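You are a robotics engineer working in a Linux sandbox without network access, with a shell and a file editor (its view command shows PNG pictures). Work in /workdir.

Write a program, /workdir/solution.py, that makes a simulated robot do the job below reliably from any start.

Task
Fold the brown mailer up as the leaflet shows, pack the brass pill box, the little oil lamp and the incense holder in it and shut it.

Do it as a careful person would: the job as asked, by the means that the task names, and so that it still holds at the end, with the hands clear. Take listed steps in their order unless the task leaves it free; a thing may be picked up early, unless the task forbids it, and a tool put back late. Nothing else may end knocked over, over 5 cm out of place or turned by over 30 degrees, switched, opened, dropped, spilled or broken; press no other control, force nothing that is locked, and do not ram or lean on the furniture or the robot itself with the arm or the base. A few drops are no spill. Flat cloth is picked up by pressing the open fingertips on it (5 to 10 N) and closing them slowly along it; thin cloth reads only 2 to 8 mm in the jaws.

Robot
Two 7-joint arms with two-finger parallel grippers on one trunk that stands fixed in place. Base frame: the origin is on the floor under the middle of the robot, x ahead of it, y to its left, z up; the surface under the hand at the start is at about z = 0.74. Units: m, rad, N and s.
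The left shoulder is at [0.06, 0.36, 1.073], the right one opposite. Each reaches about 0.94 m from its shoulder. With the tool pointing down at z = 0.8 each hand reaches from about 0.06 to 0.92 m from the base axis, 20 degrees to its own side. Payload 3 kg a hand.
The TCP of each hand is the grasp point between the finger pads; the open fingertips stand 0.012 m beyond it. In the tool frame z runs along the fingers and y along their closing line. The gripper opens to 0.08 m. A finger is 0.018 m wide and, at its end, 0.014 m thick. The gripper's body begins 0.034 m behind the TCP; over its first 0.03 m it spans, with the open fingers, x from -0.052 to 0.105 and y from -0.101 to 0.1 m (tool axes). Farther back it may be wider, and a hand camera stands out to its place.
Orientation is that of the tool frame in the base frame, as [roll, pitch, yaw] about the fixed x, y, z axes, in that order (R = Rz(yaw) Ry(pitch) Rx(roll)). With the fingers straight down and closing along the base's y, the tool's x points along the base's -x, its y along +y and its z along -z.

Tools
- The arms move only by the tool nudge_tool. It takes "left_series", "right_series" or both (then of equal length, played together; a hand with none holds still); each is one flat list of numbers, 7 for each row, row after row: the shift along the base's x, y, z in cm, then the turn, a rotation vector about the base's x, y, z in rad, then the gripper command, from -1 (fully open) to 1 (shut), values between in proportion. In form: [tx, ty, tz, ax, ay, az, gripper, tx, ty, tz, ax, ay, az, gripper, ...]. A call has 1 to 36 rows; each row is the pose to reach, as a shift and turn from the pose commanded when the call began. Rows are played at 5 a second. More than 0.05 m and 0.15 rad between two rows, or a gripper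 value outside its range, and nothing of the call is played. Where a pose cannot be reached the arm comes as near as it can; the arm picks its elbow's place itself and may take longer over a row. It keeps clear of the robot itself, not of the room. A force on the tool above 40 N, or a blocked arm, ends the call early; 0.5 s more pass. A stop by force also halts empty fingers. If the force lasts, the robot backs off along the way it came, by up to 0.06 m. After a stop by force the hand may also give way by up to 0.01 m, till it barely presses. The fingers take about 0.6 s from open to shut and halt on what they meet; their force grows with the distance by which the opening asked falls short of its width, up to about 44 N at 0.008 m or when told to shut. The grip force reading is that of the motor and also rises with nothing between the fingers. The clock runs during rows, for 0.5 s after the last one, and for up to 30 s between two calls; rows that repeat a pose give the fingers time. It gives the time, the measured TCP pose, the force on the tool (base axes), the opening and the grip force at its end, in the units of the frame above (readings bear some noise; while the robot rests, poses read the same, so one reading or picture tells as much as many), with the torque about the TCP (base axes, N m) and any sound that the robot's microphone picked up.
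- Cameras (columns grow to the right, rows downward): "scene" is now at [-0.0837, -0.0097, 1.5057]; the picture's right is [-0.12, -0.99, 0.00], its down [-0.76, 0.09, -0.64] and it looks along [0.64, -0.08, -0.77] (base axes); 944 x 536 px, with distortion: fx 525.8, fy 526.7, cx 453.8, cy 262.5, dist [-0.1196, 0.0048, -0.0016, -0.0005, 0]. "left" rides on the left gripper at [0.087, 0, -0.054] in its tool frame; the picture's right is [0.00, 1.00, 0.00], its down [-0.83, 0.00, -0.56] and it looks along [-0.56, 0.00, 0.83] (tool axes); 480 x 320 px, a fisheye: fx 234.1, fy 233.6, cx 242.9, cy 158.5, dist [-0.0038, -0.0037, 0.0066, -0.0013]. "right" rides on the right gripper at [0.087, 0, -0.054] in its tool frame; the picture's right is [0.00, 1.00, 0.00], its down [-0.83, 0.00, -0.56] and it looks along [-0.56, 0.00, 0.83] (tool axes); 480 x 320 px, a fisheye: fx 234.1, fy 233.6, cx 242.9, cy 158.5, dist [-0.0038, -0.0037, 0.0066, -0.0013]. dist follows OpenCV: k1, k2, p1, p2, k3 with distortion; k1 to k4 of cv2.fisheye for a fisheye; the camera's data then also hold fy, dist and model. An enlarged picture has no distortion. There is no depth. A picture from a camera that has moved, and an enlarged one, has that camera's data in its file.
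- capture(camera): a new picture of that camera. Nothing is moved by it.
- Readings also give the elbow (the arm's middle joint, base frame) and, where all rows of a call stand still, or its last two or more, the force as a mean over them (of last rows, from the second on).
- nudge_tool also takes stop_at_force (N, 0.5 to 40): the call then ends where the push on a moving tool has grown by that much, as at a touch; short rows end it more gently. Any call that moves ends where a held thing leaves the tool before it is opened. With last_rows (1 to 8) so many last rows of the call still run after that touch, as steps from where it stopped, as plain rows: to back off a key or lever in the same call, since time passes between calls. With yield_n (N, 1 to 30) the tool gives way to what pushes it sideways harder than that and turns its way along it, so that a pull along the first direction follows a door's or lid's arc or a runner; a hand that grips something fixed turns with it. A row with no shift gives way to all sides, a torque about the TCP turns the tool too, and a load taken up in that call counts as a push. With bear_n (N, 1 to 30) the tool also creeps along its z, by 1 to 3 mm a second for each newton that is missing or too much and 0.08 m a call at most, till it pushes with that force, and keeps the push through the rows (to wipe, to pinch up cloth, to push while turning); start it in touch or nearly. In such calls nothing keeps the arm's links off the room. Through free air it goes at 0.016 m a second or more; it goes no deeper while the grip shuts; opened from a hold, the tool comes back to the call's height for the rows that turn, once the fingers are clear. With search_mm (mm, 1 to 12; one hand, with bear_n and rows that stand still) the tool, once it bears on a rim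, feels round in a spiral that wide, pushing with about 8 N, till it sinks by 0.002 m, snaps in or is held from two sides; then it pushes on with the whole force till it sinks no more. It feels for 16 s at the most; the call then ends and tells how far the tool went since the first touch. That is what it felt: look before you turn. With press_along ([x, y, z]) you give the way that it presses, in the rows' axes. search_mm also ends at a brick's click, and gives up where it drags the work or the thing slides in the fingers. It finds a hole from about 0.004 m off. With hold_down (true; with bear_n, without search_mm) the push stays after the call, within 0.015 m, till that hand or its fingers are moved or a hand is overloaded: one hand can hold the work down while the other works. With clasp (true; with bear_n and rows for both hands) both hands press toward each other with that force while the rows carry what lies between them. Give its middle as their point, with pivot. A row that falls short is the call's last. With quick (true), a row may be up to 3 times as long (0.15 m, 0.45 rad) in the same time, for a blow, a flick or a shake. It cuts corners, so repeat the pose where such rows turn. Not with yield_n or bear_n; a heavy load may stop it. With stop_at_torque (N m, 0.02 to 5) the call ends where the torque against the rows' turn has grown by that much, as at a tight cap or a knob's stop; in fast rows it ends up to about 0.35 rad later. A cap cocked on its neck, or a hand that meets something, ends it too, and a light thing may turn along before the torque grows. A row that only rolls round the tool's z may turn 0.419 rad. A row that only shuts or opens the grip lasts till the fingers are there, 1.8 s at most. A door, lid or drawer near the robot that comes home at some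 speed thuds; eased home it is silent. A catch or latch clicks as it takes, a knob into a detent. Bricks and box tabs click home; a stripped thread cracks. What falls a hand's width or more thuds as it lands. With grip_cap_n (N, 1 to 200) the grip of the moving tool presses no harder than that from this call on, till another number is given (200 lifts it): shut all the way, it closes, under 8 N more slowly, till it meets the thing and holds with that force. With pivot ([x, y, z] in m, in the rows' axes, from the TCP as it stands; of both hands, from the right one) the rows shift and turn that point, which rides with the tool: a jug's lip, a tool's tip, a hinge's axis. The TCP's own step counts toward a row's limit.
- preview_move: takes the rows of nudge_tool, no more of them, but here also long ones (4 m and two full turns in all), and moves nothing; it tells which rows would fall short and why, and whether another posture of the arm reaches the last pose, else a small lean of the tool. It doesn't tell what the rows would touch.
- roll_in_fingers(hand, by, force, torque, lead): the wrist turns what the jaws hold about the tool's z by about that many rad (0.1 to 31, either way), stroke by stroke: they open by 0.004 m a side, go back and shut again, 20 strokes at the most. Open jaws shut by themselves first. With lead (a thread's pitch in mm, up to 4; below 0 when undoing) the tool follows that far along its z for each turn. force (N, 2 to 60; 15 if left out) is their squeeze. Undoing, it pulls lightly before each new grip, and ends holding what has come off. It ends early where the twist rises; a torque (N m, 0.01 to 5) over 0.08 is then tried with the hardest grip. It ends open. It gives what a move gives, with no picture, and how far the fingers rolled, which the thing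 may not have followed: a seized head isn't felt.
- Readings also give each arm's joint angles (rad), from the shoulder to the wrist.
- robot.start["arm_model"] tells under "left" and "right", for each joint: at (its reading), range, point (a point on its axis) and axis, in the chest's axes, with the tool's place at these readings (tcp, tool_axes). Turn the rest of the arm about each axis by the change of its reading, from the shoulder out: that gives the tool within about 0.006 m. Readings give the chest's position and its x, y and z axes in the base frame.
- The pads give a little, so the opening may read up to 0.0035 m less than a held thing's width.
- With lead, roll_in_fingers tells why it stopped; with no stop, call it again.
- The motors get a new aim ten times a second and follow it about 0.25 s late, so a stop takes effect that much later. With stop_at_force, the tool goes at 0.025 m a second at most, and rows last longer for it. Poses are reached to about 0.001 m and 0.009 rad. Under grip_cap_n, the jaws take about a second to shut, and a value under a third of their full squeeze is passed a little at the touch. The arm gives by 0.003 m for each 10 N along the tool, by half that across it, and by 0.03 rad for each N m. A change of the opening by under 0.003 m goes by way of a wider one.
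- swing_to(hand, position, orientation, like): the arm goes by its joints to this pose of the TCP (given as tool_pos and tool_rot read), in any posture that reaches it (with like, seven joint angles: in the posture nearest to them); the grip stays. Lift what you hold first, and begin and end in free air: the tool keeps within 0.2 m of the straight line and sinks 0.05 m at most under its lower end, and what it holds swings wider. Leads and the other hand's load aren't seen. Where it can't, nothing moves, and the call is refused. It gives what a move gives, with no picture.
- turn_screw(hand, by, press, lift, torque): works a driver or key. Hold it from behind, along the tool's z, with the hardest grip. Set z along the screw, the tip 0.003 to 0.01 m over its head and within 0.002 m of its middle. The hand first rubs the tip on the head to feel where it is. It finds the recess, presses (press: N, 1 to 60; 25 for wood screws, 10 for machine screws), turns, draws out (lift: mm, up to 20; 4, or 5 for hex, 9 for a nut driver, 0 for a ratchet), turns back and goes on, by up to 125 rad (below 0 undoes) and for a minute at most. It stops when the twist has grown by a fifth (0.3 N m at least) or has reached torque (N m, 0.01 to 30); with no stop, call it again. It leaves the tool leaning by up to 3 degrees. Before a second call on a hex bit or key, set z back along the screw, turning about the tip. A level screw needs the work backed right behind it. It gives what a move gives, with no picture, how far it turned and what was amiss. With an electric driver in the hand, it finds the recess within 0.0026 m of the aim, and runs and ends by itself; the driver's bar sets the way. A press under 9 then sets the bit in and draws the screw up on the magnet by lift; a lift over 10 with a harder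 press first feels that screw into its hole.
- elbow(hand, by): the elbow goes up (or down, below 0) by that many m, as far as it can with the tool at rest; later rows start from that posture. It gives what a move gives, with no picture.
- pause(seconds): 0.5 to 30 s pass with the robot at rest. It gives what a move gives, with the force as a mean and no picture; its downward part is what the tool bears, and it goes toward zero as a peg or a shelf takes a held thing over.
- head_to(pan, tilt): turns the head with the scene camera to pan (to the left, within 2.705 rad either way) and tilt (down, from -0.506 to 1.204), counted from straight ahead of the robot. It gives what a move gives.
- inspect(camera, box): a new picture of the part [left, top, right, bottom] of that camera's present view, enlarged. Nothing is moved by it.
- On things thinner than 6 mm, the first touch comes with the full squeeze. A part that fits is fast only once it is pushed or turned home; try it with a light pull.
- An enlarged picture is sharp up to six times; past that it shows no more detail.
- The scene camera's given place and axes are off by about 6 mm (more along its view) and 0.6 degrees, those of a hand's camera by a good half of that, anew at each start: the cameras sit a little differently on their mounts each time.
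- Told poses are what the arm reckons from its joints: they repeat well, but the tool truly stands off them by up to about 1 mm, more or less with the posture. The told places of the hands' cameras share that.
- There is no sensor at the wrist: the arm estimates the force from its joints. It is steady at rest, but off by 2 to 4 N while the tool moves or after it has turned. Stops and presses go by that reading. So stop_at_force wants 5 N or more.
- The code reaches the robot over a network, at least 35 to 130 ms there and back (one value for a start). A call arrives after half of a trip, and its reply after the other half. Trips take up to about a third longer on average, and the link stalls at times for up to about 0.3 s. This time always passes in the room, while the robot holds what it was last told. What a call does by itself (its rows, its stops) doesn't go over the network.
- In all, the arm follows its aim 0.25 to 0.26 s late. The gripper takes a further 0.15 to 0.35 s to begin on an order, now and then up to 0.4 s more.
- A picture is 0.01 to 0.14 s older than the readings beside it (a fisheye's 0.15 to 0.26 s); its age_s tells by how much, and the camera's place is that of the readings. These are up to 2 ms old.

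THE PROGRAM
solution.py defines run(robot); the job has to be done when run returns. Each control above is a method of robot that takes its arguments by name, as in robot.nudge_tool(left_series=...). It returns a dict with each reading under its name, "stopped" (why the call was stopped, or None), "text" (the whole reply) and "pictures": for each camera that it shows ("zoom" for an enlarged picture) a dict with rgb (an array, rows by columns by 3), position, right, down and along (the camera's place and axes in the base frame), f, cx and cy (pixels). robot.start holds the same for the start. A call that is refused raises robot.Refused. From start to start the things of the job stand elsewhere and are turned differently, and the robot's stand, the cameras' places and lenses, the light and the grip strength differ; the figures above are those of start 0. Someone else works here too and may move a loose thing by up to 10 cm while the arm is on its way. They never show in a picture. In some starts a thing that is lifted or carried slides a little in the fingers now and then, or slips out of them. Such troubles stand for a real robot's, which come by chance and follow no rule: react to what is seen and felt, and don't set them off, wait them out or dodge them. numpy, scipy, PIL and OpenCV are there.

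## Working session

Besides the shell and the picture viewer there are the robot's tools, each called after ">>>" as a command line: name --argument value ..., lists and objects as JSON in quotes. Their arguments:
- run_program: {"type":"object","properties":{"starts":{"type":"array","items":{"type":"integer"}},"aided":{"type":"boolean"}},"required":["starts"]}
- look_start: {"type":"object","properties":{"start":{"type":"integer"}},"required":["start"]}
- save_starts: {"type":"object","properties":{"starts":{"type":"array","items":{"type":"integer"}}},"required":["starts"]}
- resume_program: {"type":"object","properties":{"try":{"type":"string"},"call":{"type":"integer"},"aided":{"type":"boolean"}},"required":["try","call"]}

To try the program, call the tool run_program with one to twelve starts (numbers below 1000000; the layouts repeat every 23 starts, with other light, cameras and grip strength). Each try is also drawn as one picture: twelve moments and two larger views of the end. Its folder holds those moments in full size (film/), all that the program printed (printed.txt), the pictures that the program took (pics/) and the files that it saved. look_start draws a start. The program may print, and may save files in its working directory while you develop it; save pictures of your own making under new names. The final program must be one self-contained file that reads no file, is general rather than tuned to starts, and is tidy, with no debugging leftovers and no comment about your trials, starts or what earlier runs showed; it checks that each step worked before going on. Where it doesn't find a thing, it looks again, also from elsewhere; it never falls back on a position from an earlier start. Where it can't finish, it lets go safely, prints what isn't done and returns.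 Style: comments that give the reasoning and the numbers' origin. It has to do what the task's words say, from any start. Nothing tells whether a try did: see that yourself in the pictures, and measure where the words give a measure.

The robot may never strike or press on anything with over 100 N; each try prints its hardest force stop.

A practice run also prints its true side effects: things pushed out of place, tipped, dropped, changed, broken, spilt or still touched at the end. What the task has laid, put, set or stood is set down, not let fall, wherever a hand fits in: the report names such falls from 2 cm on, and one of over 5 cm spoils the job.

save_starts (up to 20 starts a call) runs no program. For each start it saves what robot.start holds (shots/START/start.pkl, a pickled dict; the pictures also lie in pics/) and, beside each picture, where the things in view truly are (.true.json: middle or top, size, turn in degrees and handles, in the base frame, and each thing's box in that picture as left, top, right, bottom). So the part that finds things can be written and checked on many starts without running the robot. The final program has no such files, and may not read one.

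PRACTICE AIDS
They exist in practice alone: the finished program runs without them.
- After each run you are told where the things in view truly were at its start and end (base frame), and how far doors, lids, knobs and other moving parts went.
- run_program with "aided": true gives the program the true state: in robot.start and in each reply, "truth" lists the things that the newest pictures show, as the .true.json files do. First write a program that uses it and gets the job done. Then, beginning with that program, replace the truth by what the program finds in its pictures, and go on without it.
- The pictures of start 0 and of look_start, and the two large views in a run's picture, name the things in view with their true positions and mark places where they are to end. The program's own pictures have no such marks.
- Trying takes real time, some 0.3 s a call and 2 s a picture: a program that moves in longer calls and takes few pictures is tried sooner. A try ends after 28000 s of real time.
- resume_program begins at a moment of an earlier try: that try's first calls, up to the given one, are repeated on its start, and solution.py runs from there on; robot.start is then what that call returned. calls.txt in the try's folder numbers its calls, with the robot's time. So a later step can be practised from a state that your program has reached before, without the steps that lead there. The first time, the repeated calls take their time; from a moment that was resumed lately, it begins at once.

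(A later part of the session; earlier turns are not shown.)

View /workdir/runs/054_start7/film.png

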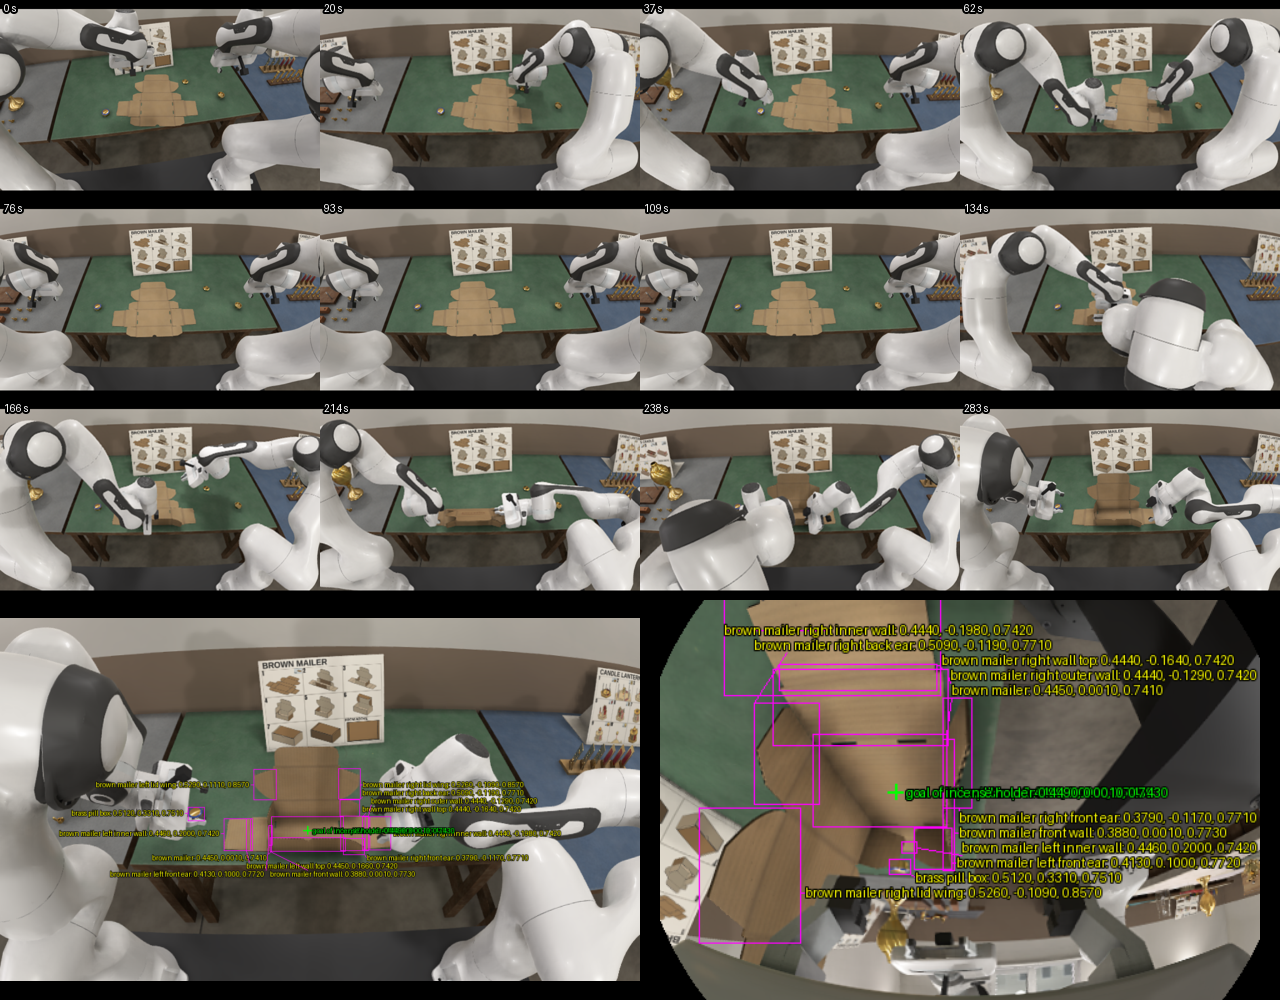

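```bash
cd /workdir/dev; wc -l *.py; cat mk.sh; cat a_core.py
```

```text
   159 a_core.py
   234 b_sight.py
   104 c_job.py
   224 c_test.py
    54 clear.py
   165 d_things.py
    15 e1.py
    24 e2.py
    40 e3.py
    38 e4.py
    21 e5.py
    33 e6.py
    33 e6b.py
    17 e7.py
    24 e8.py
    19 e9.py
   347 e_fold.py
    65 f_flow.py
    28 kin.py
    93 lib0.py
    41 lib1.py
    15 mont.py
    18 outl.py
    11 t.py
     5 t2.py
    12 t3.py
    17 t4.py
    14 t5.py
    11 t6.py
    17 t7.py
     6 t8.py
    10 t9.py
    19 topview.py
    54 y_dev.py
    15 z_final.py
    18 z_full.py
    21 z_run.py
    18 z_t.py
  2059 total
#!/bin/bash
# mk.sh [first step] [call] [last step] [runfile]
cd /workdir/dev; (cat a_core.py b_sight.py c_job.py d_things.py e_fold.py f_flow.py y_dev.py; printf '\n\nFIRST, CALL, LAST = %s, %s, %s\n' ${1:-0} ${2:-0} ${3:-99}; cat ${4:-z_run.py}) > /workdir/solution.py; python -m py_compile /workdir/solution.py
"""Fold a roll-end mailer from its flat blank, pack three brass things in it and shut it."""
from contextlib import suppress
from functools import partial

import cv2
import numpy as np
from scipy.ndimage import map_coordinates
from scipy.optimize import least_squares
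from scipy.spatial.transform import Rotation

LEFT, RIGHT = 1, -1                      # a side is the sign of y (or v) on that side
HAND = {LEFT: "left", RIGHT: "right"}
UP = np.array([0.0, 0.0, 1.0])
TABLE = 0.74                             # height of the table top
OPEN, SHUT = 0.08, 0.0                   # gripper openings
TIP = 0.012                              # the fingertips stand this far beyond the TCP
FINGER_WIDTH, FINGER_THICK = 0.018, 0.0135
HAND_CAMERA = np.array([0.087, 0, -0.054])   # in the tool frame
PILL_BOX, LAMP, HOLDER = "pill box", "oil lamp", "incense holder"


class Failed(Exception):
    """A step did not work and cannot be repeated."""


class Stopped(Failed):
    """A move ended early or missed what it was after."""


def turn(axis, degrees):
    """Rotation matrix about axis 'u', 'v' or 'z' (the first, second, third axis)."""
    return Rotation.from_rotvec(np.eye(3)["uvz".index(axis)] * np.radians(degrees)).as_matrix()


def upright(heading):
    """Tool axes with the fingers straight down and the hand camera toward this heading."""
    return turn("z", heading) @ np.diag([1.0, -1.0, -1.0])


def aim(side, heading, back=0, out=0):
    """Tool axes for the hand of this side. The heading of its camera counts from straight ahead
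    (0) over the hand's own side (90) to the robot (180); the wrist leans by back degrees away
    from the robot and by out degrees to its own side."""
    return turn("u", -side * out) @ turn("v", back) @ upright(side * heading)


def tip_corners(R, width):
    """The outer corners of both fingertips, from the TCP."""
    half = width / 2 + FINGER_THICK
    return np.array([[x * FINGER_WIDTH / 2, y * half, TIP] for x in (-1, 1) for y in (-1, 1)]) @ R.T


def standing(R, width, u, v, z):
    """TCP at which the lowest edge of the fingertips is at (u, v, z)."""
    corners = tip_corners(R, width)
    lowest = corners[corners[:, 2] < corners[:, 2].min() + 1e-4].mean(0)
    return np.array([u, v, z]) - lowest


class Frame:
    """A frame that lies on the table: u runs away from the robot, v to its left."""

    def __init__(self, x=0.0, y=0.0, yaw=0.0):
        self.x, self.y, self.yaw = float(x), float(y), float(yaw)
        self.origin, self.axes = np.array([x, y, TABLE]), turn("z", yaw)

    def to_base(self, points):
        return self.origin + np.asarray(points, float) @ self.axes.T

    def from_base(self, points):
        return (np.asarray(points, float) - self.origin) @ self.axes

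    def toward(self, other, share):
        return Frame(*(a + share * (b - a) for a, b in ((self.x, other.x), (self.y, other.y), (self.yaw, other.yaw))))

    def near(self, other, distance, degrees):
        return np.linalg.norm(self.origin - other.origin) < distance and abs(self.yaw - other.yaw) < degrees


STAY = (None, None, None)                # a way point is (TCP, tool axes, opening); None keeps


class Arms:
    """Plays way points as rows of nudge_tool and keeps track of what was commanded."""

    def __init__(self, robot):
        self.robot, self.reading = robot, robot.start
        self.goal = {}
        self.pressing = set()            # sides whose hand bears on the work
        for side in HAND:
            self.resync(side, self.width(side))

    def position(self, side):
        return np.array(self.reading[HAND[side] + "_tool_pos"])

    def axes(self, side):
        return Rotation.from_euler("xyz", self.reading[HAND[side] + "_tool_rot"]).as_matrix()

    def width(self, side):
        return self.reading[HAND[side] + "_gripper_width"]

    def force(self, side):
        name = HAND[side]
        return np.array(self.reading.get(name + "_mean force", self.reading[name + "_contact_force"]))

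    def resync(self, side, width):
        self.goal[side] = (self.position(side), self.axes(side), width)

    @staticmethod
    def split(side, R):
        """Tool axes as a lean (rotation vector) and a heading. The heading is unwrapped so that
        turning from one to another never passes the stop of the last joint."""
        axis = np.cross(-UP, R[:, 2])
        lean = axis / max(np.linalg.norm(axis), 1e-9) * np.arccos(np.clip(-R[2, 2], -1, 1))
        x = Rotation.from_rotvec(-lean).apply(R[:, 0])
        return lean, side * ((side * np.degrees(np.arctan2(x[1], x[0])) + 60) % 360 - 60)

    def rows(self, paths, step):
        """Cut the way points of one or both hands into equally many short rows."""
        now = {side: self.goal[side] for side in paths}
        rows = {side: [] for side in paths}
        for i in range(max(map(len, paths.values()))):
            legs, count = {}, 1
            for side, path in paths.items():
                point = path[min(i, len(path) - 1)]
                end = tuple(old if new is None else new for old, new in zip(now[side], point))
                a, b = ((p, *self.split(side, R), w) for p, R, w in (now[side], end))
                angle = np.linalg.norm(b[1] - a[1]) + np.radians(abs(b[2] - a[2]))
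                # nudge_tool allows 0.15 rad a row
                count = max(count, int(np.ceil(max(np.linalg.norm(b[0] - a[0]) / step, angle / 0.14))))
                legs[side], now[side] = (a, b), end
            for side, (a, b) in legs.items():
                for t in np.arange(1, count + 1) / count:
                    p, lean, heading, w = (x + t * (y - x) for x, y in zip(a, b))
                    rows[side].append((p, Rotation.from_rotvec(lean).as_matrix() @ upright(heading), w))
        return rows

    def play(self, paths, step=0.035, **options):
        """Move along {side: way points} in the base frame. Returns why it stopped, or None."""
        # A hand that gets no rows slowly lets its push fade, so one that presses always gets some.
        paths = {**{side: [STAY] for side in self.pressing}, **paths}
        rows = self.rows(paths, step)
        for first in range(0, len(next(iter(rows.values()))), 36):
            series = {}
            for side, all_rows in rows.items():
                p0, R0, _ = self.goal[side]
                series[HAND[side] + "_series"] = [
                    float(number) for p, R, w in all_rows[first:first + 36]
                    for number in (*(p - p0) * 100, *Rotation.from_matrix(R @ R0.T).as_rotvec(),
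                                   np.clip(1 - 2 * w / OPEN, -1, 1))]
            self.reading = self.robot.nudge_tool(**series, **options)
            short = "out of reach" in self.reading["text"]
            for side, all_rows in rows.items():
                self.goal[side] = all_rows[first:first + 36][-1]
                if short or self.reading["stopped"]:
                    self.resync(side, self.goal[side][2])
            if short or self.reading["stopped"]:
                return self.reading["stopped"] or "a pose is out of reach"
        return None
```

```bash
cd /workdir/dev; cat c_job.py
```

```text
CLEAR = 0.13           # height of a hand that passes over the walls
OVERHANG = 0.025       # the front wall is lifted by the part of it that juts over the table's edge
SETTING = [STAY] * 36  # a crease takes its set in some 7 s; it then keeps three fifths of its fold


class Bench(Arms):
    """Knows where the mailer is and how it is folded; moves the hands in its frame."""

    def __init__(self, robot):
        super().__init__(robot)
        self.box, self.folds = Frame(0.6, 0, 0), {}
        self.camera_error = Frame()      # shift and turn that make the scene camera agree with the arms
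        self.plan = self.ground = self.table_top = None

    def go(self, paths, **options):
        """Move along {side: way points} in the mailer's frame."""
        box = self.box
        why = self.play({side: [(None if p is None else box.to_base(p), None if R is None else box.axes @ R, w)
                                for p, R, w in path] for side, path in paths.items()}, **options)
        if why:
            raise Stopped(why)

    def at(self, side):
        """Commanded TCP in the mailer's frame."""
        return self.box.from_base(self.goal[side][0])

    def over(self, side, p, R, width, height=CLEAR):
        """Way points that lift a hand, take it over p and turn it there."""
        here = self.at(side)
        return [(np.array([*here[:2], max(here[2], height)]), None, None), (np.array([*p[:2], height]), R, width)]

    def stand_back(self, *sides):
        """Take the hands out of the scene camera's view of the table."""
        self.pressing -= set(sides)
        self.go({side: self.over(side, self.box.from_base([0.42, side * 0.52, 0]), self.box.axes.T @ aim(side, 180), OPEN, 0.2)
                 for side in sides}, step=0.045)

    def withdraw(self):
        """After a mishap: let go and draw both hands back along their fingers."""
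        self.pressing.clear()
        for side in HAND:
            self.resync(side, min(OPEN, self.width(side) + 0.025))
        self.play({side: [STAY] * 5 for side in HAND}, grip_cap_n=200)
        for side in HAND:
            self.play({side: [(self.position(side) - 0.07 * self.axes(side)[:, 2], None, None)]}, step=0.015)

    def view_scene(self):
        picture = dict(self.robot.capture(camera="scene")["pictures"]["scene"])
        picture["position"] = self.camera_error.to_base(picture["position"] - TABLE * UP)
        for axis in ("right", "down", "along"):
            picture[axis] = self.camera_error.axes @ picture[axis]
        self.plan = Plan(picture, (0.2, -0.85), (1.25, 0.85), 0.002)
        self.table_top = self.plan.table_top()
        self.ground = self.plan.fill([self.table_top])

    def view_hand(self, side, centre, reach, pixel, height=0.0):
        picture = self.robot.capture(camera=HAND[side])["pictures"][HAND[side]]
        return Plan(picture, centre[:2] - reach, centre[:2] + reach, pixel, height)

    def look(self, *free):
        """Find the mailer anew in the scene picture, and measure the folds of the panels named."""
        self.stand_back(LEFT, RIGHT)
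        for pan in (0.0, 0.3, -0.3):
            if not np.allclose(self.reading["head pan, tilt"], (pan, 0.86), atol=0.01):
                self.reading = self.robot.head_to(pan=pan, tilt=0.86)
            self.view_scene()
            plan = self.plan
            for search in (False, True):
                box = plan.search(self.ground, self.box, self.folds, range(-60, 61, 4), 0.35) if search else self.box
                box, folds, share = plan.fit(box, plan.best_folds(self.ground, box, self.folds, free), free)
                self.seen(box, folds, free, share)
                if share > 0.55:
                    self.box, self.folds = box, folds
                    return
        raise Failed("the mailer is not to be seen in the shape that it should have")

    def look_from_left(self, *names):
        """Measure folds that the scene camera sees only against other card."""
        R = aim(LEFT, 90, out=30)
        p = np.array([0.03, 0.25, 0.28]) - R @ HAND_CAMERA
        self.go({LEFT: self.over(LEFT, p + [-0.05, 0.1, 0], R, OPEN, p[2]) + [(p, R, OPEN), STAY, STAY]})
        plan = self.view_hand(LEFT, self.box.origin, 0.45, 0.002)
        self.folds = plan.best_folds(plan.fill([self.table_top]), self.box, self.folds, names)
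        self.log('from left ' + str({n: self.folds[n] for n in names}))

    def calibrate(self, known):
        """The mailer, just seen, is known to lie at this frame: correct the scene camera by that."""
        error = self.camera_error
        self.camera_error = Frame(*known.to_base(self.box.from_base(error.origin))[:2], error.yaw + known.yaw - self.box.yaw)
        self.box = known
        self.view_scene()

    def press(self, side, u, v, R, width, depth):
        """Hold the card down with the fingertips; the arm's give turns depth into some 3 N per mm."""
        p = standing(R, width, u, v, CARD)
        self.go({side: self.over(side, p, R, width) + [(p + 0.004 * UP, R, width), STAY]})
        self.go({side: [(p - depth * UP, R, width), STAY]}, step=0.002)
        self.pressing.add(side)

    def let_go(self, side):
        self.pressing.discard(side)
        self.go({side: [(self.at(side) + 0.02 * UP, None, None)]}, step=0.01)
```

```bash
cd /workdir/dev; cat e_fold.py
```

```text
class Folding(Handling):
    """The moves that fold the mailer. Creases spring back to three fifths of their largest fold,
    so each is folded well beyond where it is to stay."""

    def work_place(self):
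        """Where the blank is folded: before the robot, square to the table's edge and jutting over it."""
        x, slope = self.plan.front_edge()
        return Frame(x + HALF_DEPTH + WALL - OVERHANG, 0, -np.degrees(slope))

    def slide_to(self, target):
        """Slide the flat blank to the target frame. A shut hand in each of two opposite corners
        between an ear and a side panel holds it in every direction without any friction."""
        axes = {side: aim(side, 180) for side in HAND}

        def corner(side, gap, z):
            sign = -1 if side == front else 1
            return np.array([sign * (HALF_DEPTH + FINGER_WIDTH / 2 + gap),
                             side * (EAR_EDGE + FINGER_THICK + gap - 0.001), TIP + z])
        front = RIGHT if self.box.yaw > 0 else LEFT     # this front corner is well on the table
        for _ in range(3):
            self.go({s: self.over(s, corner(s, 0.018, 0), axes[s], SHUT) + [STAY] * 2 for s in HAND})
            plan, expected = self.view_hand(front, self.box.to_base([0.08, 0, 0]), 0.36, 0.002), self.box
            self.box, _, share = plan.fit(plan.search(plan.fill([self.table_top]), self.box, {}, range(-20, 21, 4), 0.12), {})
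            self.seen(self.box, {}, (), share)
            if self.box.near(expected, 0.03, 4):
                break
        # Fingertips that scrape along the table trip the force stop, so they glide at half the card's height.
        z = 0.0017
        self.go({s: [(corner(s, 0.018, 0.05), axes[s], None), (corner(s, 0.018, 0.006), None, None), STAY] for s in HAND})
        self.go({s: [(corner(s, 0.018, z), None, None), STAY] for s in HAND}, step=0.002)
        self.go({s: [(corner(s, 0, z), None, None)] for s in HAND}, step=0.005)
        start = self.box
        frames = [start.toward(target, t) for t in np.linspace(0.1, 1, 10)]
        self.go({s: [(start.from_base(frame.to_base(corner(s, 0, z))), turn("z", frame.yaw - start.yaw) @ axes[s], None)
                     for frame in frames] + [STAY] for s in HAND}, step=0.01)
        self.box = target
        self.log('z %s' % [round((self.position(s)[2] - TABLE - TIP) * 1e3, 1) for s in HAND])
        self.go({s: [(corner(s, 0.005, 0.004), None, None), (corner(s, 0.005, 0.03), None, None)] for s in HAND}, step=0.01)

    def line_up(self):
        """The hands place the blank more exactly than the scene camera sees, so the camera is
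        corrected by it, till the blank is seen where it was put and where it belongs."""
        for _ in range(5):
            self.make_room(self.work_place())
            target = self.work_place()
            self.slide_to(target)
            self.look()
            agreed = self.box.near(target, 0.003, 0.7)
            if self.box.near(target, 0.035, 3):
                self.calibrate(target)
            if agreed and self.box.near(self.work_place(), 0.004, 1.5):
                return self.make_room(target)
        raise Failed("the blank does not lie at the table's edge")

    def fold_front_wall(self):
        """The wall's edge overhangs the table. The right hand comes up under it, leaning so that
        the edge rests on the fingers' slope, and carries it over while the left holds the floor."""
        R, width = aim(RIGHT, 180, back=-35), 0.06      # the open fingers span the thumb notch

        def pusher(angle):
            along = np.array([-np.cos(np.radians(angle)), 0, np.sin(np.radians(angle))])
            outward = np.array([-along[2], 0, along[0]])
            edge = np.array([-HALF_DEPTH, 0, CARD / 2]) + WALL * along + CARD / 2 * outward
            # Up to 55 degrees the edge lies 12 mm up the fingers; then their tips push the wall's face.
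            inward = R[:, 2] if angle < 55 else -along
            return edge + 0.012 * inward - R @ [-FINGER_WIDTH / 2, 0, TIP], R, width
        flat = self.folds.get("front wall", 0) < 25     # else there is room under its edge already
        if flat and not self.box.near(self.work_place(), 0.006, 2):
            self.line_up()
        first = 0 if flat else 20
        p = pusher(first)[0] - flat * 0.022 * UP
        # The wrist leans only before the robot's middle; nearer its shoulder the elbow can't bend enough.
        self.go({RIGHT: self.over(RIGHT, [-0.06, 0], aim(RIGHT, 180), width) + [
            (p + [0.02, 0, 0.1], R, width), (p + [-0.02, 0, 0.05], R, width), (p + [-0.02, 0, 0], R, width)]})
        self.press(LEFT, 0.02, 0, aim(LEFT, 0, back=18), width, 0.005)
        self.go({RIGHT: [(p, R, width)]})
        self.go({RIGHT: [pusher(a) for a in (*range(first, 100, 5), *range(100, 157, 4))] + SETTING}, step=0.006); self.log('over')
        self.go({RIGHT: [pusher(a) for a in range(150, 60, -8)]})
        self.let_go(LEFT)
        self.go({RIGHT: [(self.at(RIGHT) + [-0.01, 0, 0.03], None, None), (np.array([-0.09, -0.03, CLEAR]), aim(RIGHT, 180), None)],
                 LEFT: [(self.at(LEFT) + 0.07 * UP, None, None), (np.array([0.02, 0.25, CLEAR]), aim(LEFT, 60), None)]})

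    def pinch(self, side, p, R):
        """Shut the fingers on a single layer of card at (p, R)."""
        self.go({side: [(p, R, 0.015), STAY, (p, R, SHUT)] + [STAY] * 4})
        if not 0.0015 < self.width(side) < 0.005:
            raise Stopped("the fingers missed the card")

    def pinch_front_wall(self, side, v, out=0):
        """Take the front wall between the fingers; this stands it upright and draws the blank in line."""
        R, p = aim(side, 90, out=out), np.array([-HALF_DEPTH, v, 0.05])
        self.go({side: self.over(side, p - [0.008, 0, 0], R, 0.06) + [(p - [0.008, 0, 0], R, 0.06), STAY]})
        self.pinch(side, p, R)
        return p, R

    @staticmethod
    def rolled(p, R, pivot, angle):
        """The way point at which a hand that pinches at (p, R) has rolled the blank about the line v = pivot."""
        edge, roll = np.array([0, pivot, 0]), turn("u", angle)
        return edge + roll @ (p - edge), roll @ R, SHUT

    def fold_back_wall(self):
        """The left hand tips the blank up by its front wall, so that the right hand can reach
        under the lid's wing from the side and, as a level peg, carry lid and back wall over."""
        R_peg = aim(RIGHT, 270, out=80)

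        def peg(angle, v=-0.107):
            reach = np.interp(angle, [50, 100], [0.136, 0.122])
            along = np.array([np.cos(np.radians(angle)), 0, np.sin(np.radians(angle))])
            outward = np.array([along[2], 0, -along[0]])
            half = abs(outward[0]) * FINGER_THICK + abs(outward[2]) * FINGER_WIDTH / 2
            tips = np.array([HALF_DEPTH, v, CARD / 2]) + reach * along + (half + CARD / 2) * outward
            return tips - TIP * R_peg[:, 2], R_peg, SHUT
        R_hook = aim(RIGHT, 270, out=45)
        hook = standing(R_hook, SHUT, 0.187, -WING_EDGE + 0.01, 0.003)
        self.go({RIGHT: self.over(RIGHT, [0.0, -0.3], aim(RIGHT, 180), SHUT, 0.16) + [(hook + [0, -0.04, 0.1], R_hook, SHUT)]})
        if self.folds.get("back wall", 0) < 35:
            p, R = self.pinch_front_wall(LEFT, 0.03)
            self.go({LEFT: [self.rolled(p, R, PANEL_EDGE, -8), STAY]}, step=0.01)
            self.go({RIGHT: [(hook + [0, -0.04, 0], None, None), (hook, None, None), STAY]})
            self.go({RIGHT: [peg(30), STAY], LEFT: [(p, R, SHUT)]}, step=0.008); self.log('peg')
            self.go({LEFT: [(None, None, 0.05), STAY, STAY]})
            # The fresh crease is stiff, and only a hand on the floor keeps the blank from tipping.
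            self.press(LEFT, -0.012, 0, aim(LEFT, 180, back=-10), 0.06, 0.005)
            self.go({RIGHT: [peg(a) for a in range(35, 101, 5)] + [STAY] * 20}); self.log('100')
            self.go({RIGHT: [peg(a) for a in range(95, 34, -5)]})
            self.let_go(LEFT)
        else:
            self.go({RIGHT: [peg(30, -0.18), peg(30)]})
        # Beyond upright the lid sweeps over the floor, so the side panel is held instead.
        self.press(LEFT, 0, 0.2, aim(LEFT, 90, out=18), 0.074, 0.008)
        self.go({RIGHT: [peg(a) for a in (*range(40, 131, 5), 134, 138, 142)] + SETTING}); self.log('over')
        self.go({RIGHT: [peg(a) for a in range(140, 64, -5)] + [peg(65, -0.2)]})
        self.let_go(LEFT)

    def hold_front_wall(self, side):
        """Pinch the front wall near this side, leaning out to leave the other hand room."""
        walled = self.folds.get(HAND[side] + " side wall", 0) > 45
        p, R = self.pinch_front_wall(side, side * (0.05 if walled else 0.07), out=30)
        self.go({side: [(p - 0.001 * UP, R, SHUT)]})
        self.pressing.add(side)
        return p, R

    def release_front_wall(self, side):
        self.pressing.discard(side)
        here = self.at(side)
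        self.go({side: [(None, None, 0.045), STAY, STAY, (here + [0, side * 0.03, 0.05], None, None), (here + [-0.03, side * 0.2, 0.12], None, None)]})

    def fold_ears(self, side):
        """Swing both ears of this side far into the box, each with one finger of the open hand."""
        def finger(end, R, toward, angle, radius, back=0.0):
            """The finger that lies toward the given direction, against the outside of the front
            (end -1) or back (1) ear at this angle."""
            a = np.radians(angle)
            along, outward = np.array([-end * np.sin(a), side * np.cos(a), 0]), np.array([end * np.cos(a), side * np.sin(a), 0])
            corners = np.array([[x * FINGER_WIDTH / 2, y * FINGER_THICK / 2, 0] for x in (-1, 1) for y in (-1, 1)]) @ R.T
            tip = np.array([end * HALF_DEPTH + back, side * EAR_HINGE, 0.041]) + radius * along + (CARD / 2 - (corners @ outward).min()) * outward
            return tip - R @ [0, np.sign(R[:, 1] @ toward) * (OPEN + FINGER_THICK) / 2, TIP], R, OPEN

        def front(angle):
            return finger(-1, aim(side, 180), [0, -side, 0], angle, 0.036)

        def back(angle):
            # The lid's wing overhangs this ear, so the hand leans out and passes beside the wing.
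            return finger(1, aim(side, 270, back=-8, out=60), [1, 0, 0], angle, 0.045, np.interp(angle, [0, 90], [0.012, 0.004]))
        self.hold_front_wall(-side)
        start = front(-45)
        self.go({side: self.over(side, *start) + [start]})
        self.go({side: [front(a) for a in range(-40, 141, 10)] + SETTING}); self.log('fe')
        self.go({side: [front(a) for a in range(130, 59, -10)]})
        p, R, _ = start = back(-15)
        outside = p + [0, side * 0.045, 0]
        self.go({side: self.over(side, outside - [0.06, -side * 0.03, 0], R, OPEN, 0.11) + [(outside, R, None), start]})
        self.go({side: [back(a) for a in range(-10, 131, 10)] + SETTING}); self.log('be')
        self.go({side: [back(a) for a in range(120, 59, -10)] + [(back(60)[0] + [0, side * 0.06, 0.06], None, None)]})
        self.release_front_wall(-side)

    def raise_side_wall(self, side):
        """The other hand rolls the blank by its front wall, so that this one gets under the side
        panel and stands it up."""
        R = turn("z", side * 12) @ aim(side, 270, out=45)

        def hook(angle):
            a = np.radians(angle)
            along, outward = np.array([0, side * np.cos(a), np.sin(a)]), np.array([0, side * np.sin(a), -np.cos(a)])
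            edge = np.array([-0.01, side * HALF_WIDTH, CARD / 2]) + (PANEL_EDGE - HALF_WIDTH) * along + CARD / 2 * outward
            return edge + 0.015 * (R[:, 2] if angle < 45 else -along) - R @ [FINGER_WIDTH / 2, 0, TIP], R, SHUT
        p, R_grip = self.hold_front_wall(-side)
        outside = hook(11)[0] + [0, side * 0.035, 0]
        # It rolls on its far edge till the near one is 0.04 m up.
        far_edge = HALF_WIDTH if self.folds.get(HAND[-side] + " side wall", 0) > 45 else PANEL_EDGE
        self.go({side: self.over(side, outside, R, SHUT) + [(outside, R, SHUT)]})
        self.go({-side: [self.rolled(p, R_grip, -side * far_edge, side * np.degrees(0.04 / (PANEL_EDGE + far_edge))), STAY]}, step=0.01)
        self.go({side: [hook(11), STAY]}, step=0.01)
        self.go({-side: [(p - 0.001 * UP, R_grip, SHUT)], side: [hook(20)]}, step=0.005); self.log('hooked')
        self.go({side: [hook(a) for a in range(25, 96, 5)] + [STAY] * 25}); self.log('95')
        self.go({side: [hook(a) for a in range(90, 44, -9)] + [(hook(45)[0] + [0, side * 0.04, 0.02], None, None)]})
        self.release_front_wall(-side)

    def lock_side_wall(self, side):
        """One finger rolls the inner wall over and down; then both pinch the double wall."""
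        def fingers(pad, z, width=0.036, lean=0):
            """The inner finger's pad at |v| = pad, its tip at this height; the wrist leans inward."""
            R = aim(side, 180, back=-10, out=-lean)
            return np.array([0, side * pad, z]) + side * width / 2 * R[:, 1] - TIP * R[:, 2], R, width

        def prop(angle):
            """The other hand behind the flap, with the back wall at this angle."""
            R, a = aim(-side, 90, out=30), np.radians(angle)
            return np.array([HALF_DEPTH + 0.21 * np.cos(a) + 0.017, -side * 0.055, 0.208 * np.sin(a)]) - TIP * R[:, 2], R, SHUT

        def clicks(path, grip):
            with suppress(Stopped):                     # a press that is too hard just ends early
                self.go({side: path + [STAY] * 5}, step=0.002, grip_cap_n=grip)
            self.log('grip %d' % grip)
            return self.reading["text"].count("click")
        self.hold_front_wall(-side)
        start = fingers(0.225, 0.075)
        self.go({side: self.over(side, *start, height=0.14) + [start]})
        self.go({side: [fingers(0.17, 0.085), fingers(0.125, 0.1)]}, step=0.008)
        self.go({side: [fingers(0.09, 0.098), fingers(0.078, 0.092), STAY]}, step=0.006); self.log('55')
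        self.pressing.add(side)
        # A back wall that leans lifts its ear into the way of the wall top, so the other hand props it.
        self.release_front_wall(-side)
        p, R, _ = prop(58)
        outside = p - [0, side * 0.14, 0]
        self.go({-side: [(outside - [0.2, 0, 0], R, SHUT), (outside, None, None), prop(58)]})
        self.go({-side: [prop(a) for a in range(65, 96, 5)] + [STAY]}, step=0.01); self.log('propped')
        self.go({side: [fingers(0.071, 0.081), fingers(0.068, 0.067), fingers(0.068, 0.03)]}, step=0.005); self.log('135')
        heard = 0
        for lean in (12, 15, 12, 15):
            # The tabs scrape over the floor and lift the inner wall by 2.4 mm. Pads that close level
            # would hold it down by friction, so they close along its rising path.
            self.go({side: [fingers(0.07, 0.028, 0.036, lean), STAY, fingers(0.085, 0.029, 0.019, lean), STAY, STAY,
                            fingers(0.0975, 0.031, SHUT, lean)] + [STAY] * 4 + [fingers(0.095, 0.031, SHUT), STAY, STAY]},
                    step=0.005, grip_cap_n=200); self.log('pinch')
            heard += self.reading["text"].count("click")
            if self.width(side) > 0.012:                # three layers of card are 9 mm
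                continue
            # With a light grip the fingers slide down, till the hand's body presses the tabs into their slots.
            heard += clicks([STAY] * 4 + [fingers(0.095, 0.015, SHUT)], 7)
            for _ in range(2):
                if heard < 2:
                    heard += clicks([STAY], 200) + clicks([STAY], 5)
            if heard:
                break
            self.go({side: [fingers(0.095, 0.026, SHUT)]}, step=0.003)
        else:
            raise Failed("the tabs of the %s inner wall did not click" % HAND[side])
        clicks([fingers(0.095, 0.0135, SHUT)], 5)
        self.go({side: [fingers(0.095, 0.026, SHUT)]}, step=0.005)
        self.go({side: [(None, None, 0.035), STAY, STAY], -side: [prop(85), prop(75), (outside, None, None)]}, grip_cap_n=200)
        self.pressing.clear()
        self.go({side: [(self.at(side) + 0.08 * UP, None, None), (self.at(side) + [0, side * 0.15, 0.12], None, None)]}); self.log('free')

    @staticmethod
    def on_lid(lid, along, off=0.0, flap=None):
        """A point this far along the lid (or, given its angle, along the flap) and off its middle plane."""
        hinge, Q = np.array([HALF_DEPTH, 0, 0.0642]), turn("v", -lid)
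        if flap is not None:
            hinge, Q = hinge + Q @ [0, 0, 0.1098], turn("v", -lid - flap)
        return hinge + Q @ [off, 0, along]

    def fold_wing(self, side):
        """The other hand holds the upright lid by the top of its flap; a level peg sweeps the wing in."""
        def peg(angle):
            # Turned farther toward the robot, the arm's elbow would meet the trunk.
            R = turn("z", side * np.interp(angle, [30, 155], [0, 10])) @ aim(side, 270, out=75)
            a = np.radians(angle)
            along, outward = np.array([-np.sin(a), side * np.cos(a), 0]), np.array([np.cos(a), side * np.sin(a), 0])
            corners = tip_corners(R, SHUT)
            middle = corners.mean(0)
            tip = np.array([HALF_DEPTH, side * WING_HINGE, 0.133]) + 0.04 * along + (CARD / 2 - ((corners - middle) @ outward).min()) * outward
            return tip - middle, R, SHUT
        R_grip, grip = aim(-side, 90, out=30), np.array([HALF_DEPTH, -side * 0.05, 0.222])
        above = grip - 0.08 * R_grip[:, 2]
        self.go({-side: self.over(-side, above - [0.05, side * 0.12, 0], R_grip, 0.06, above[2]) + [(above, R_grip, 0.06), (grip, R_grip, 0.06)]})
        self.pinch(-side, grip, R_grip)
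        self.go({-side: [(grip - 0.001 * UP, R_grip, SHUT)]})
        self.pressing.add(-side)
        p, R, _ = start = peg(-20)
        outside = p + [0, side * 0.05, 0]
        self.go({side: self.over(side, outside + [-0.05, side * 0.08, 0], R, SHUT, 0.15) + [(outside, R, SHUT), start]})
        self.go({side: [peg(a) for a in (*range(-10, 111, 10), *range(118, 159, 8))] + SETTING}); self.log('wing')
        self.go({side: [peg(a) for a in range(150, 69, -10)] + [(peg(70)[0] + [0, side * 0.12, 0.03], None, None)]})
        self.pressing.clear()
        self.go({-side: [(None, None, 0.04), STAY, STAY, (above, None, None), (above - [0.03, side * 0.14, 0], None, None)]})

    def fold_flap(self, side):
        """Pinch the flap from the side and turn it to a right angle only: it is to stay springy,
        since its push against the front wall holds the lid shut."""
        def grip(flap, width, v=0.082, down=0.0):
            """The way point of a level hand at the side edge of the flap."""
            return self.on_lid(0, 0.044, flap=flap) + [0, side * v, -down], turn("v", -flap) @ aim(side, 270, out=85), width
        outside = grip(0, 0.05, 0.19)
        self.go({side: self.over(side, *outside, outside[0][2]) + [grip(0, 0.05), STAY]})
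        self.pinch(side, *grip(0, SHUT)[:2])
        self.go({side: [grip(a, SHUT, down=0.002) for a in range(0, 91, 5)] + SETTING}); self.log('f90')
        self.go({side: [grip(a, SHUT, down=0.001) for a in range(85, 54, -5)] + [grip(53, 0.016), STAY, STAY, STAY, grip(53, 0.016, 0.2)]}); self.log('f rest')

    def back_stop(self, side):
        """Hold a level hand behind the back wall, as the box is light enough to slide away."""
        R = turn("z", -side * 30) @ aim(side, 270, out=83)
        corners = tip_corners(R, SHUT)
        p = np.array([HALF_DEPTH + CARD / 2 - corners[:, 0].min(), side * 0.048, 0.051]) - TIP * R[:, 2] * [0, 1, 1]
        outside = p + [0.02, side * 0.12, 0]
        self.go({side: self.over(side, outside, R, SHUT) + [(outside, R, SHUT), (p + [0.02, 0, 0], R, SHUT), (p, R, SHUT)]}); self.log('backstop')
        self.pressing.add(side)

    def tuck_in(self, side):
        """One hand spans lid and flap. It bends the flap beyond square while it lowers the lid,
        so that the flap's edge passes inside the front wall, and then presses the lid home."""
        R = aim(side, 90, back=-12)
        across, shift = turn("v", -12)[:, 0], -TIP * R[:, 2] - [0, side * 0.04, 0]

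        def span(lid, flap, width=None, gap=0.0):
            """The near finger's edge on the flap; without a width, the far finger's edge on the lid."""
            near = self.on_lid(lid, 0.036, CARD / 2 + gap, flap)
            if width is None:
                normal = turn("v", -lid)[:, 0]
                width = (self.on_lid(lid, 0, CARD / 2) - near) @ normal / (across @ normal)
            return near + width / 2 * across + shift, R, width

        def push(lid):
            """The far finger on one and the same spot of the lid: sliding would drag the box."""
            return self.on_lid(lid, 0.051, CARD / 2) - OPEN / 2 * across + shift, R, OPEN
        self.back_stop(-side)
        lid, flap = self.folds.get("lid", 0), min(self.folds["flap"], 62)
        # With its flap outside, the lid springs back to 60 degrees or less.
        tucked = lid > 66
        p, _, width = push(lid - 10) if tucked else span(lid, flap, 0.06, 0.015)
        self.go({side: self.over(side, p + [0, side * 0.2, 0], R, width, 0.26) + [(p + 0.04 * UP, R, width), (p, R, width)]})
        if not tucked:
            way = ((lid, flap), (15, 60), (28, 70), (36, 80)) if lid < 20 else ((lid, flap), (lid - 4, flap + 10), (42, 80))
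            self.go({side: [span(*angles, 0.06) for angles in way]}, step=0.006); self.log('36/80')
            self.go({side: [span(40, 90, 0.05), span(44, 102)]}, step=0.004); self.log('44/102')
            self.go({side: [span(48, 113), span(51, 121), STAY]}, step=0.003); self.log('51/121')
            self.go({side: [span(58, 121), span(66, 117), STAY]}, step=0.003); self.log('66/117')
            width = self.goal[side][2]
            self.go({side: [(self.at(side) - (OPEN - width) / 2 * across, None, OPEN), STAY]}, step=0.003); self.log('let go')
        # The last degrees beyond shut are the arm's give under the 10 to 15 N that the flap's friction takes.
        self.go({side: [push(angle) for angle in range(int(max(lid - 5, 68)), 93, 4)] + [push(95), STAY, STAY]}, step=0.003); self.log('95')
        self.go({side: [(self.at(side) + 0.06 * UP, None, None)]}, step=0.01); self.log('up')
        self.pressing.clear()
        self.go({-side: [(self.at(-side) + [0.02, -side * 0.03, 0], None, None), (self.at(-side) + [0.0, -side * 0.2, 0.08], None, None)]})
```

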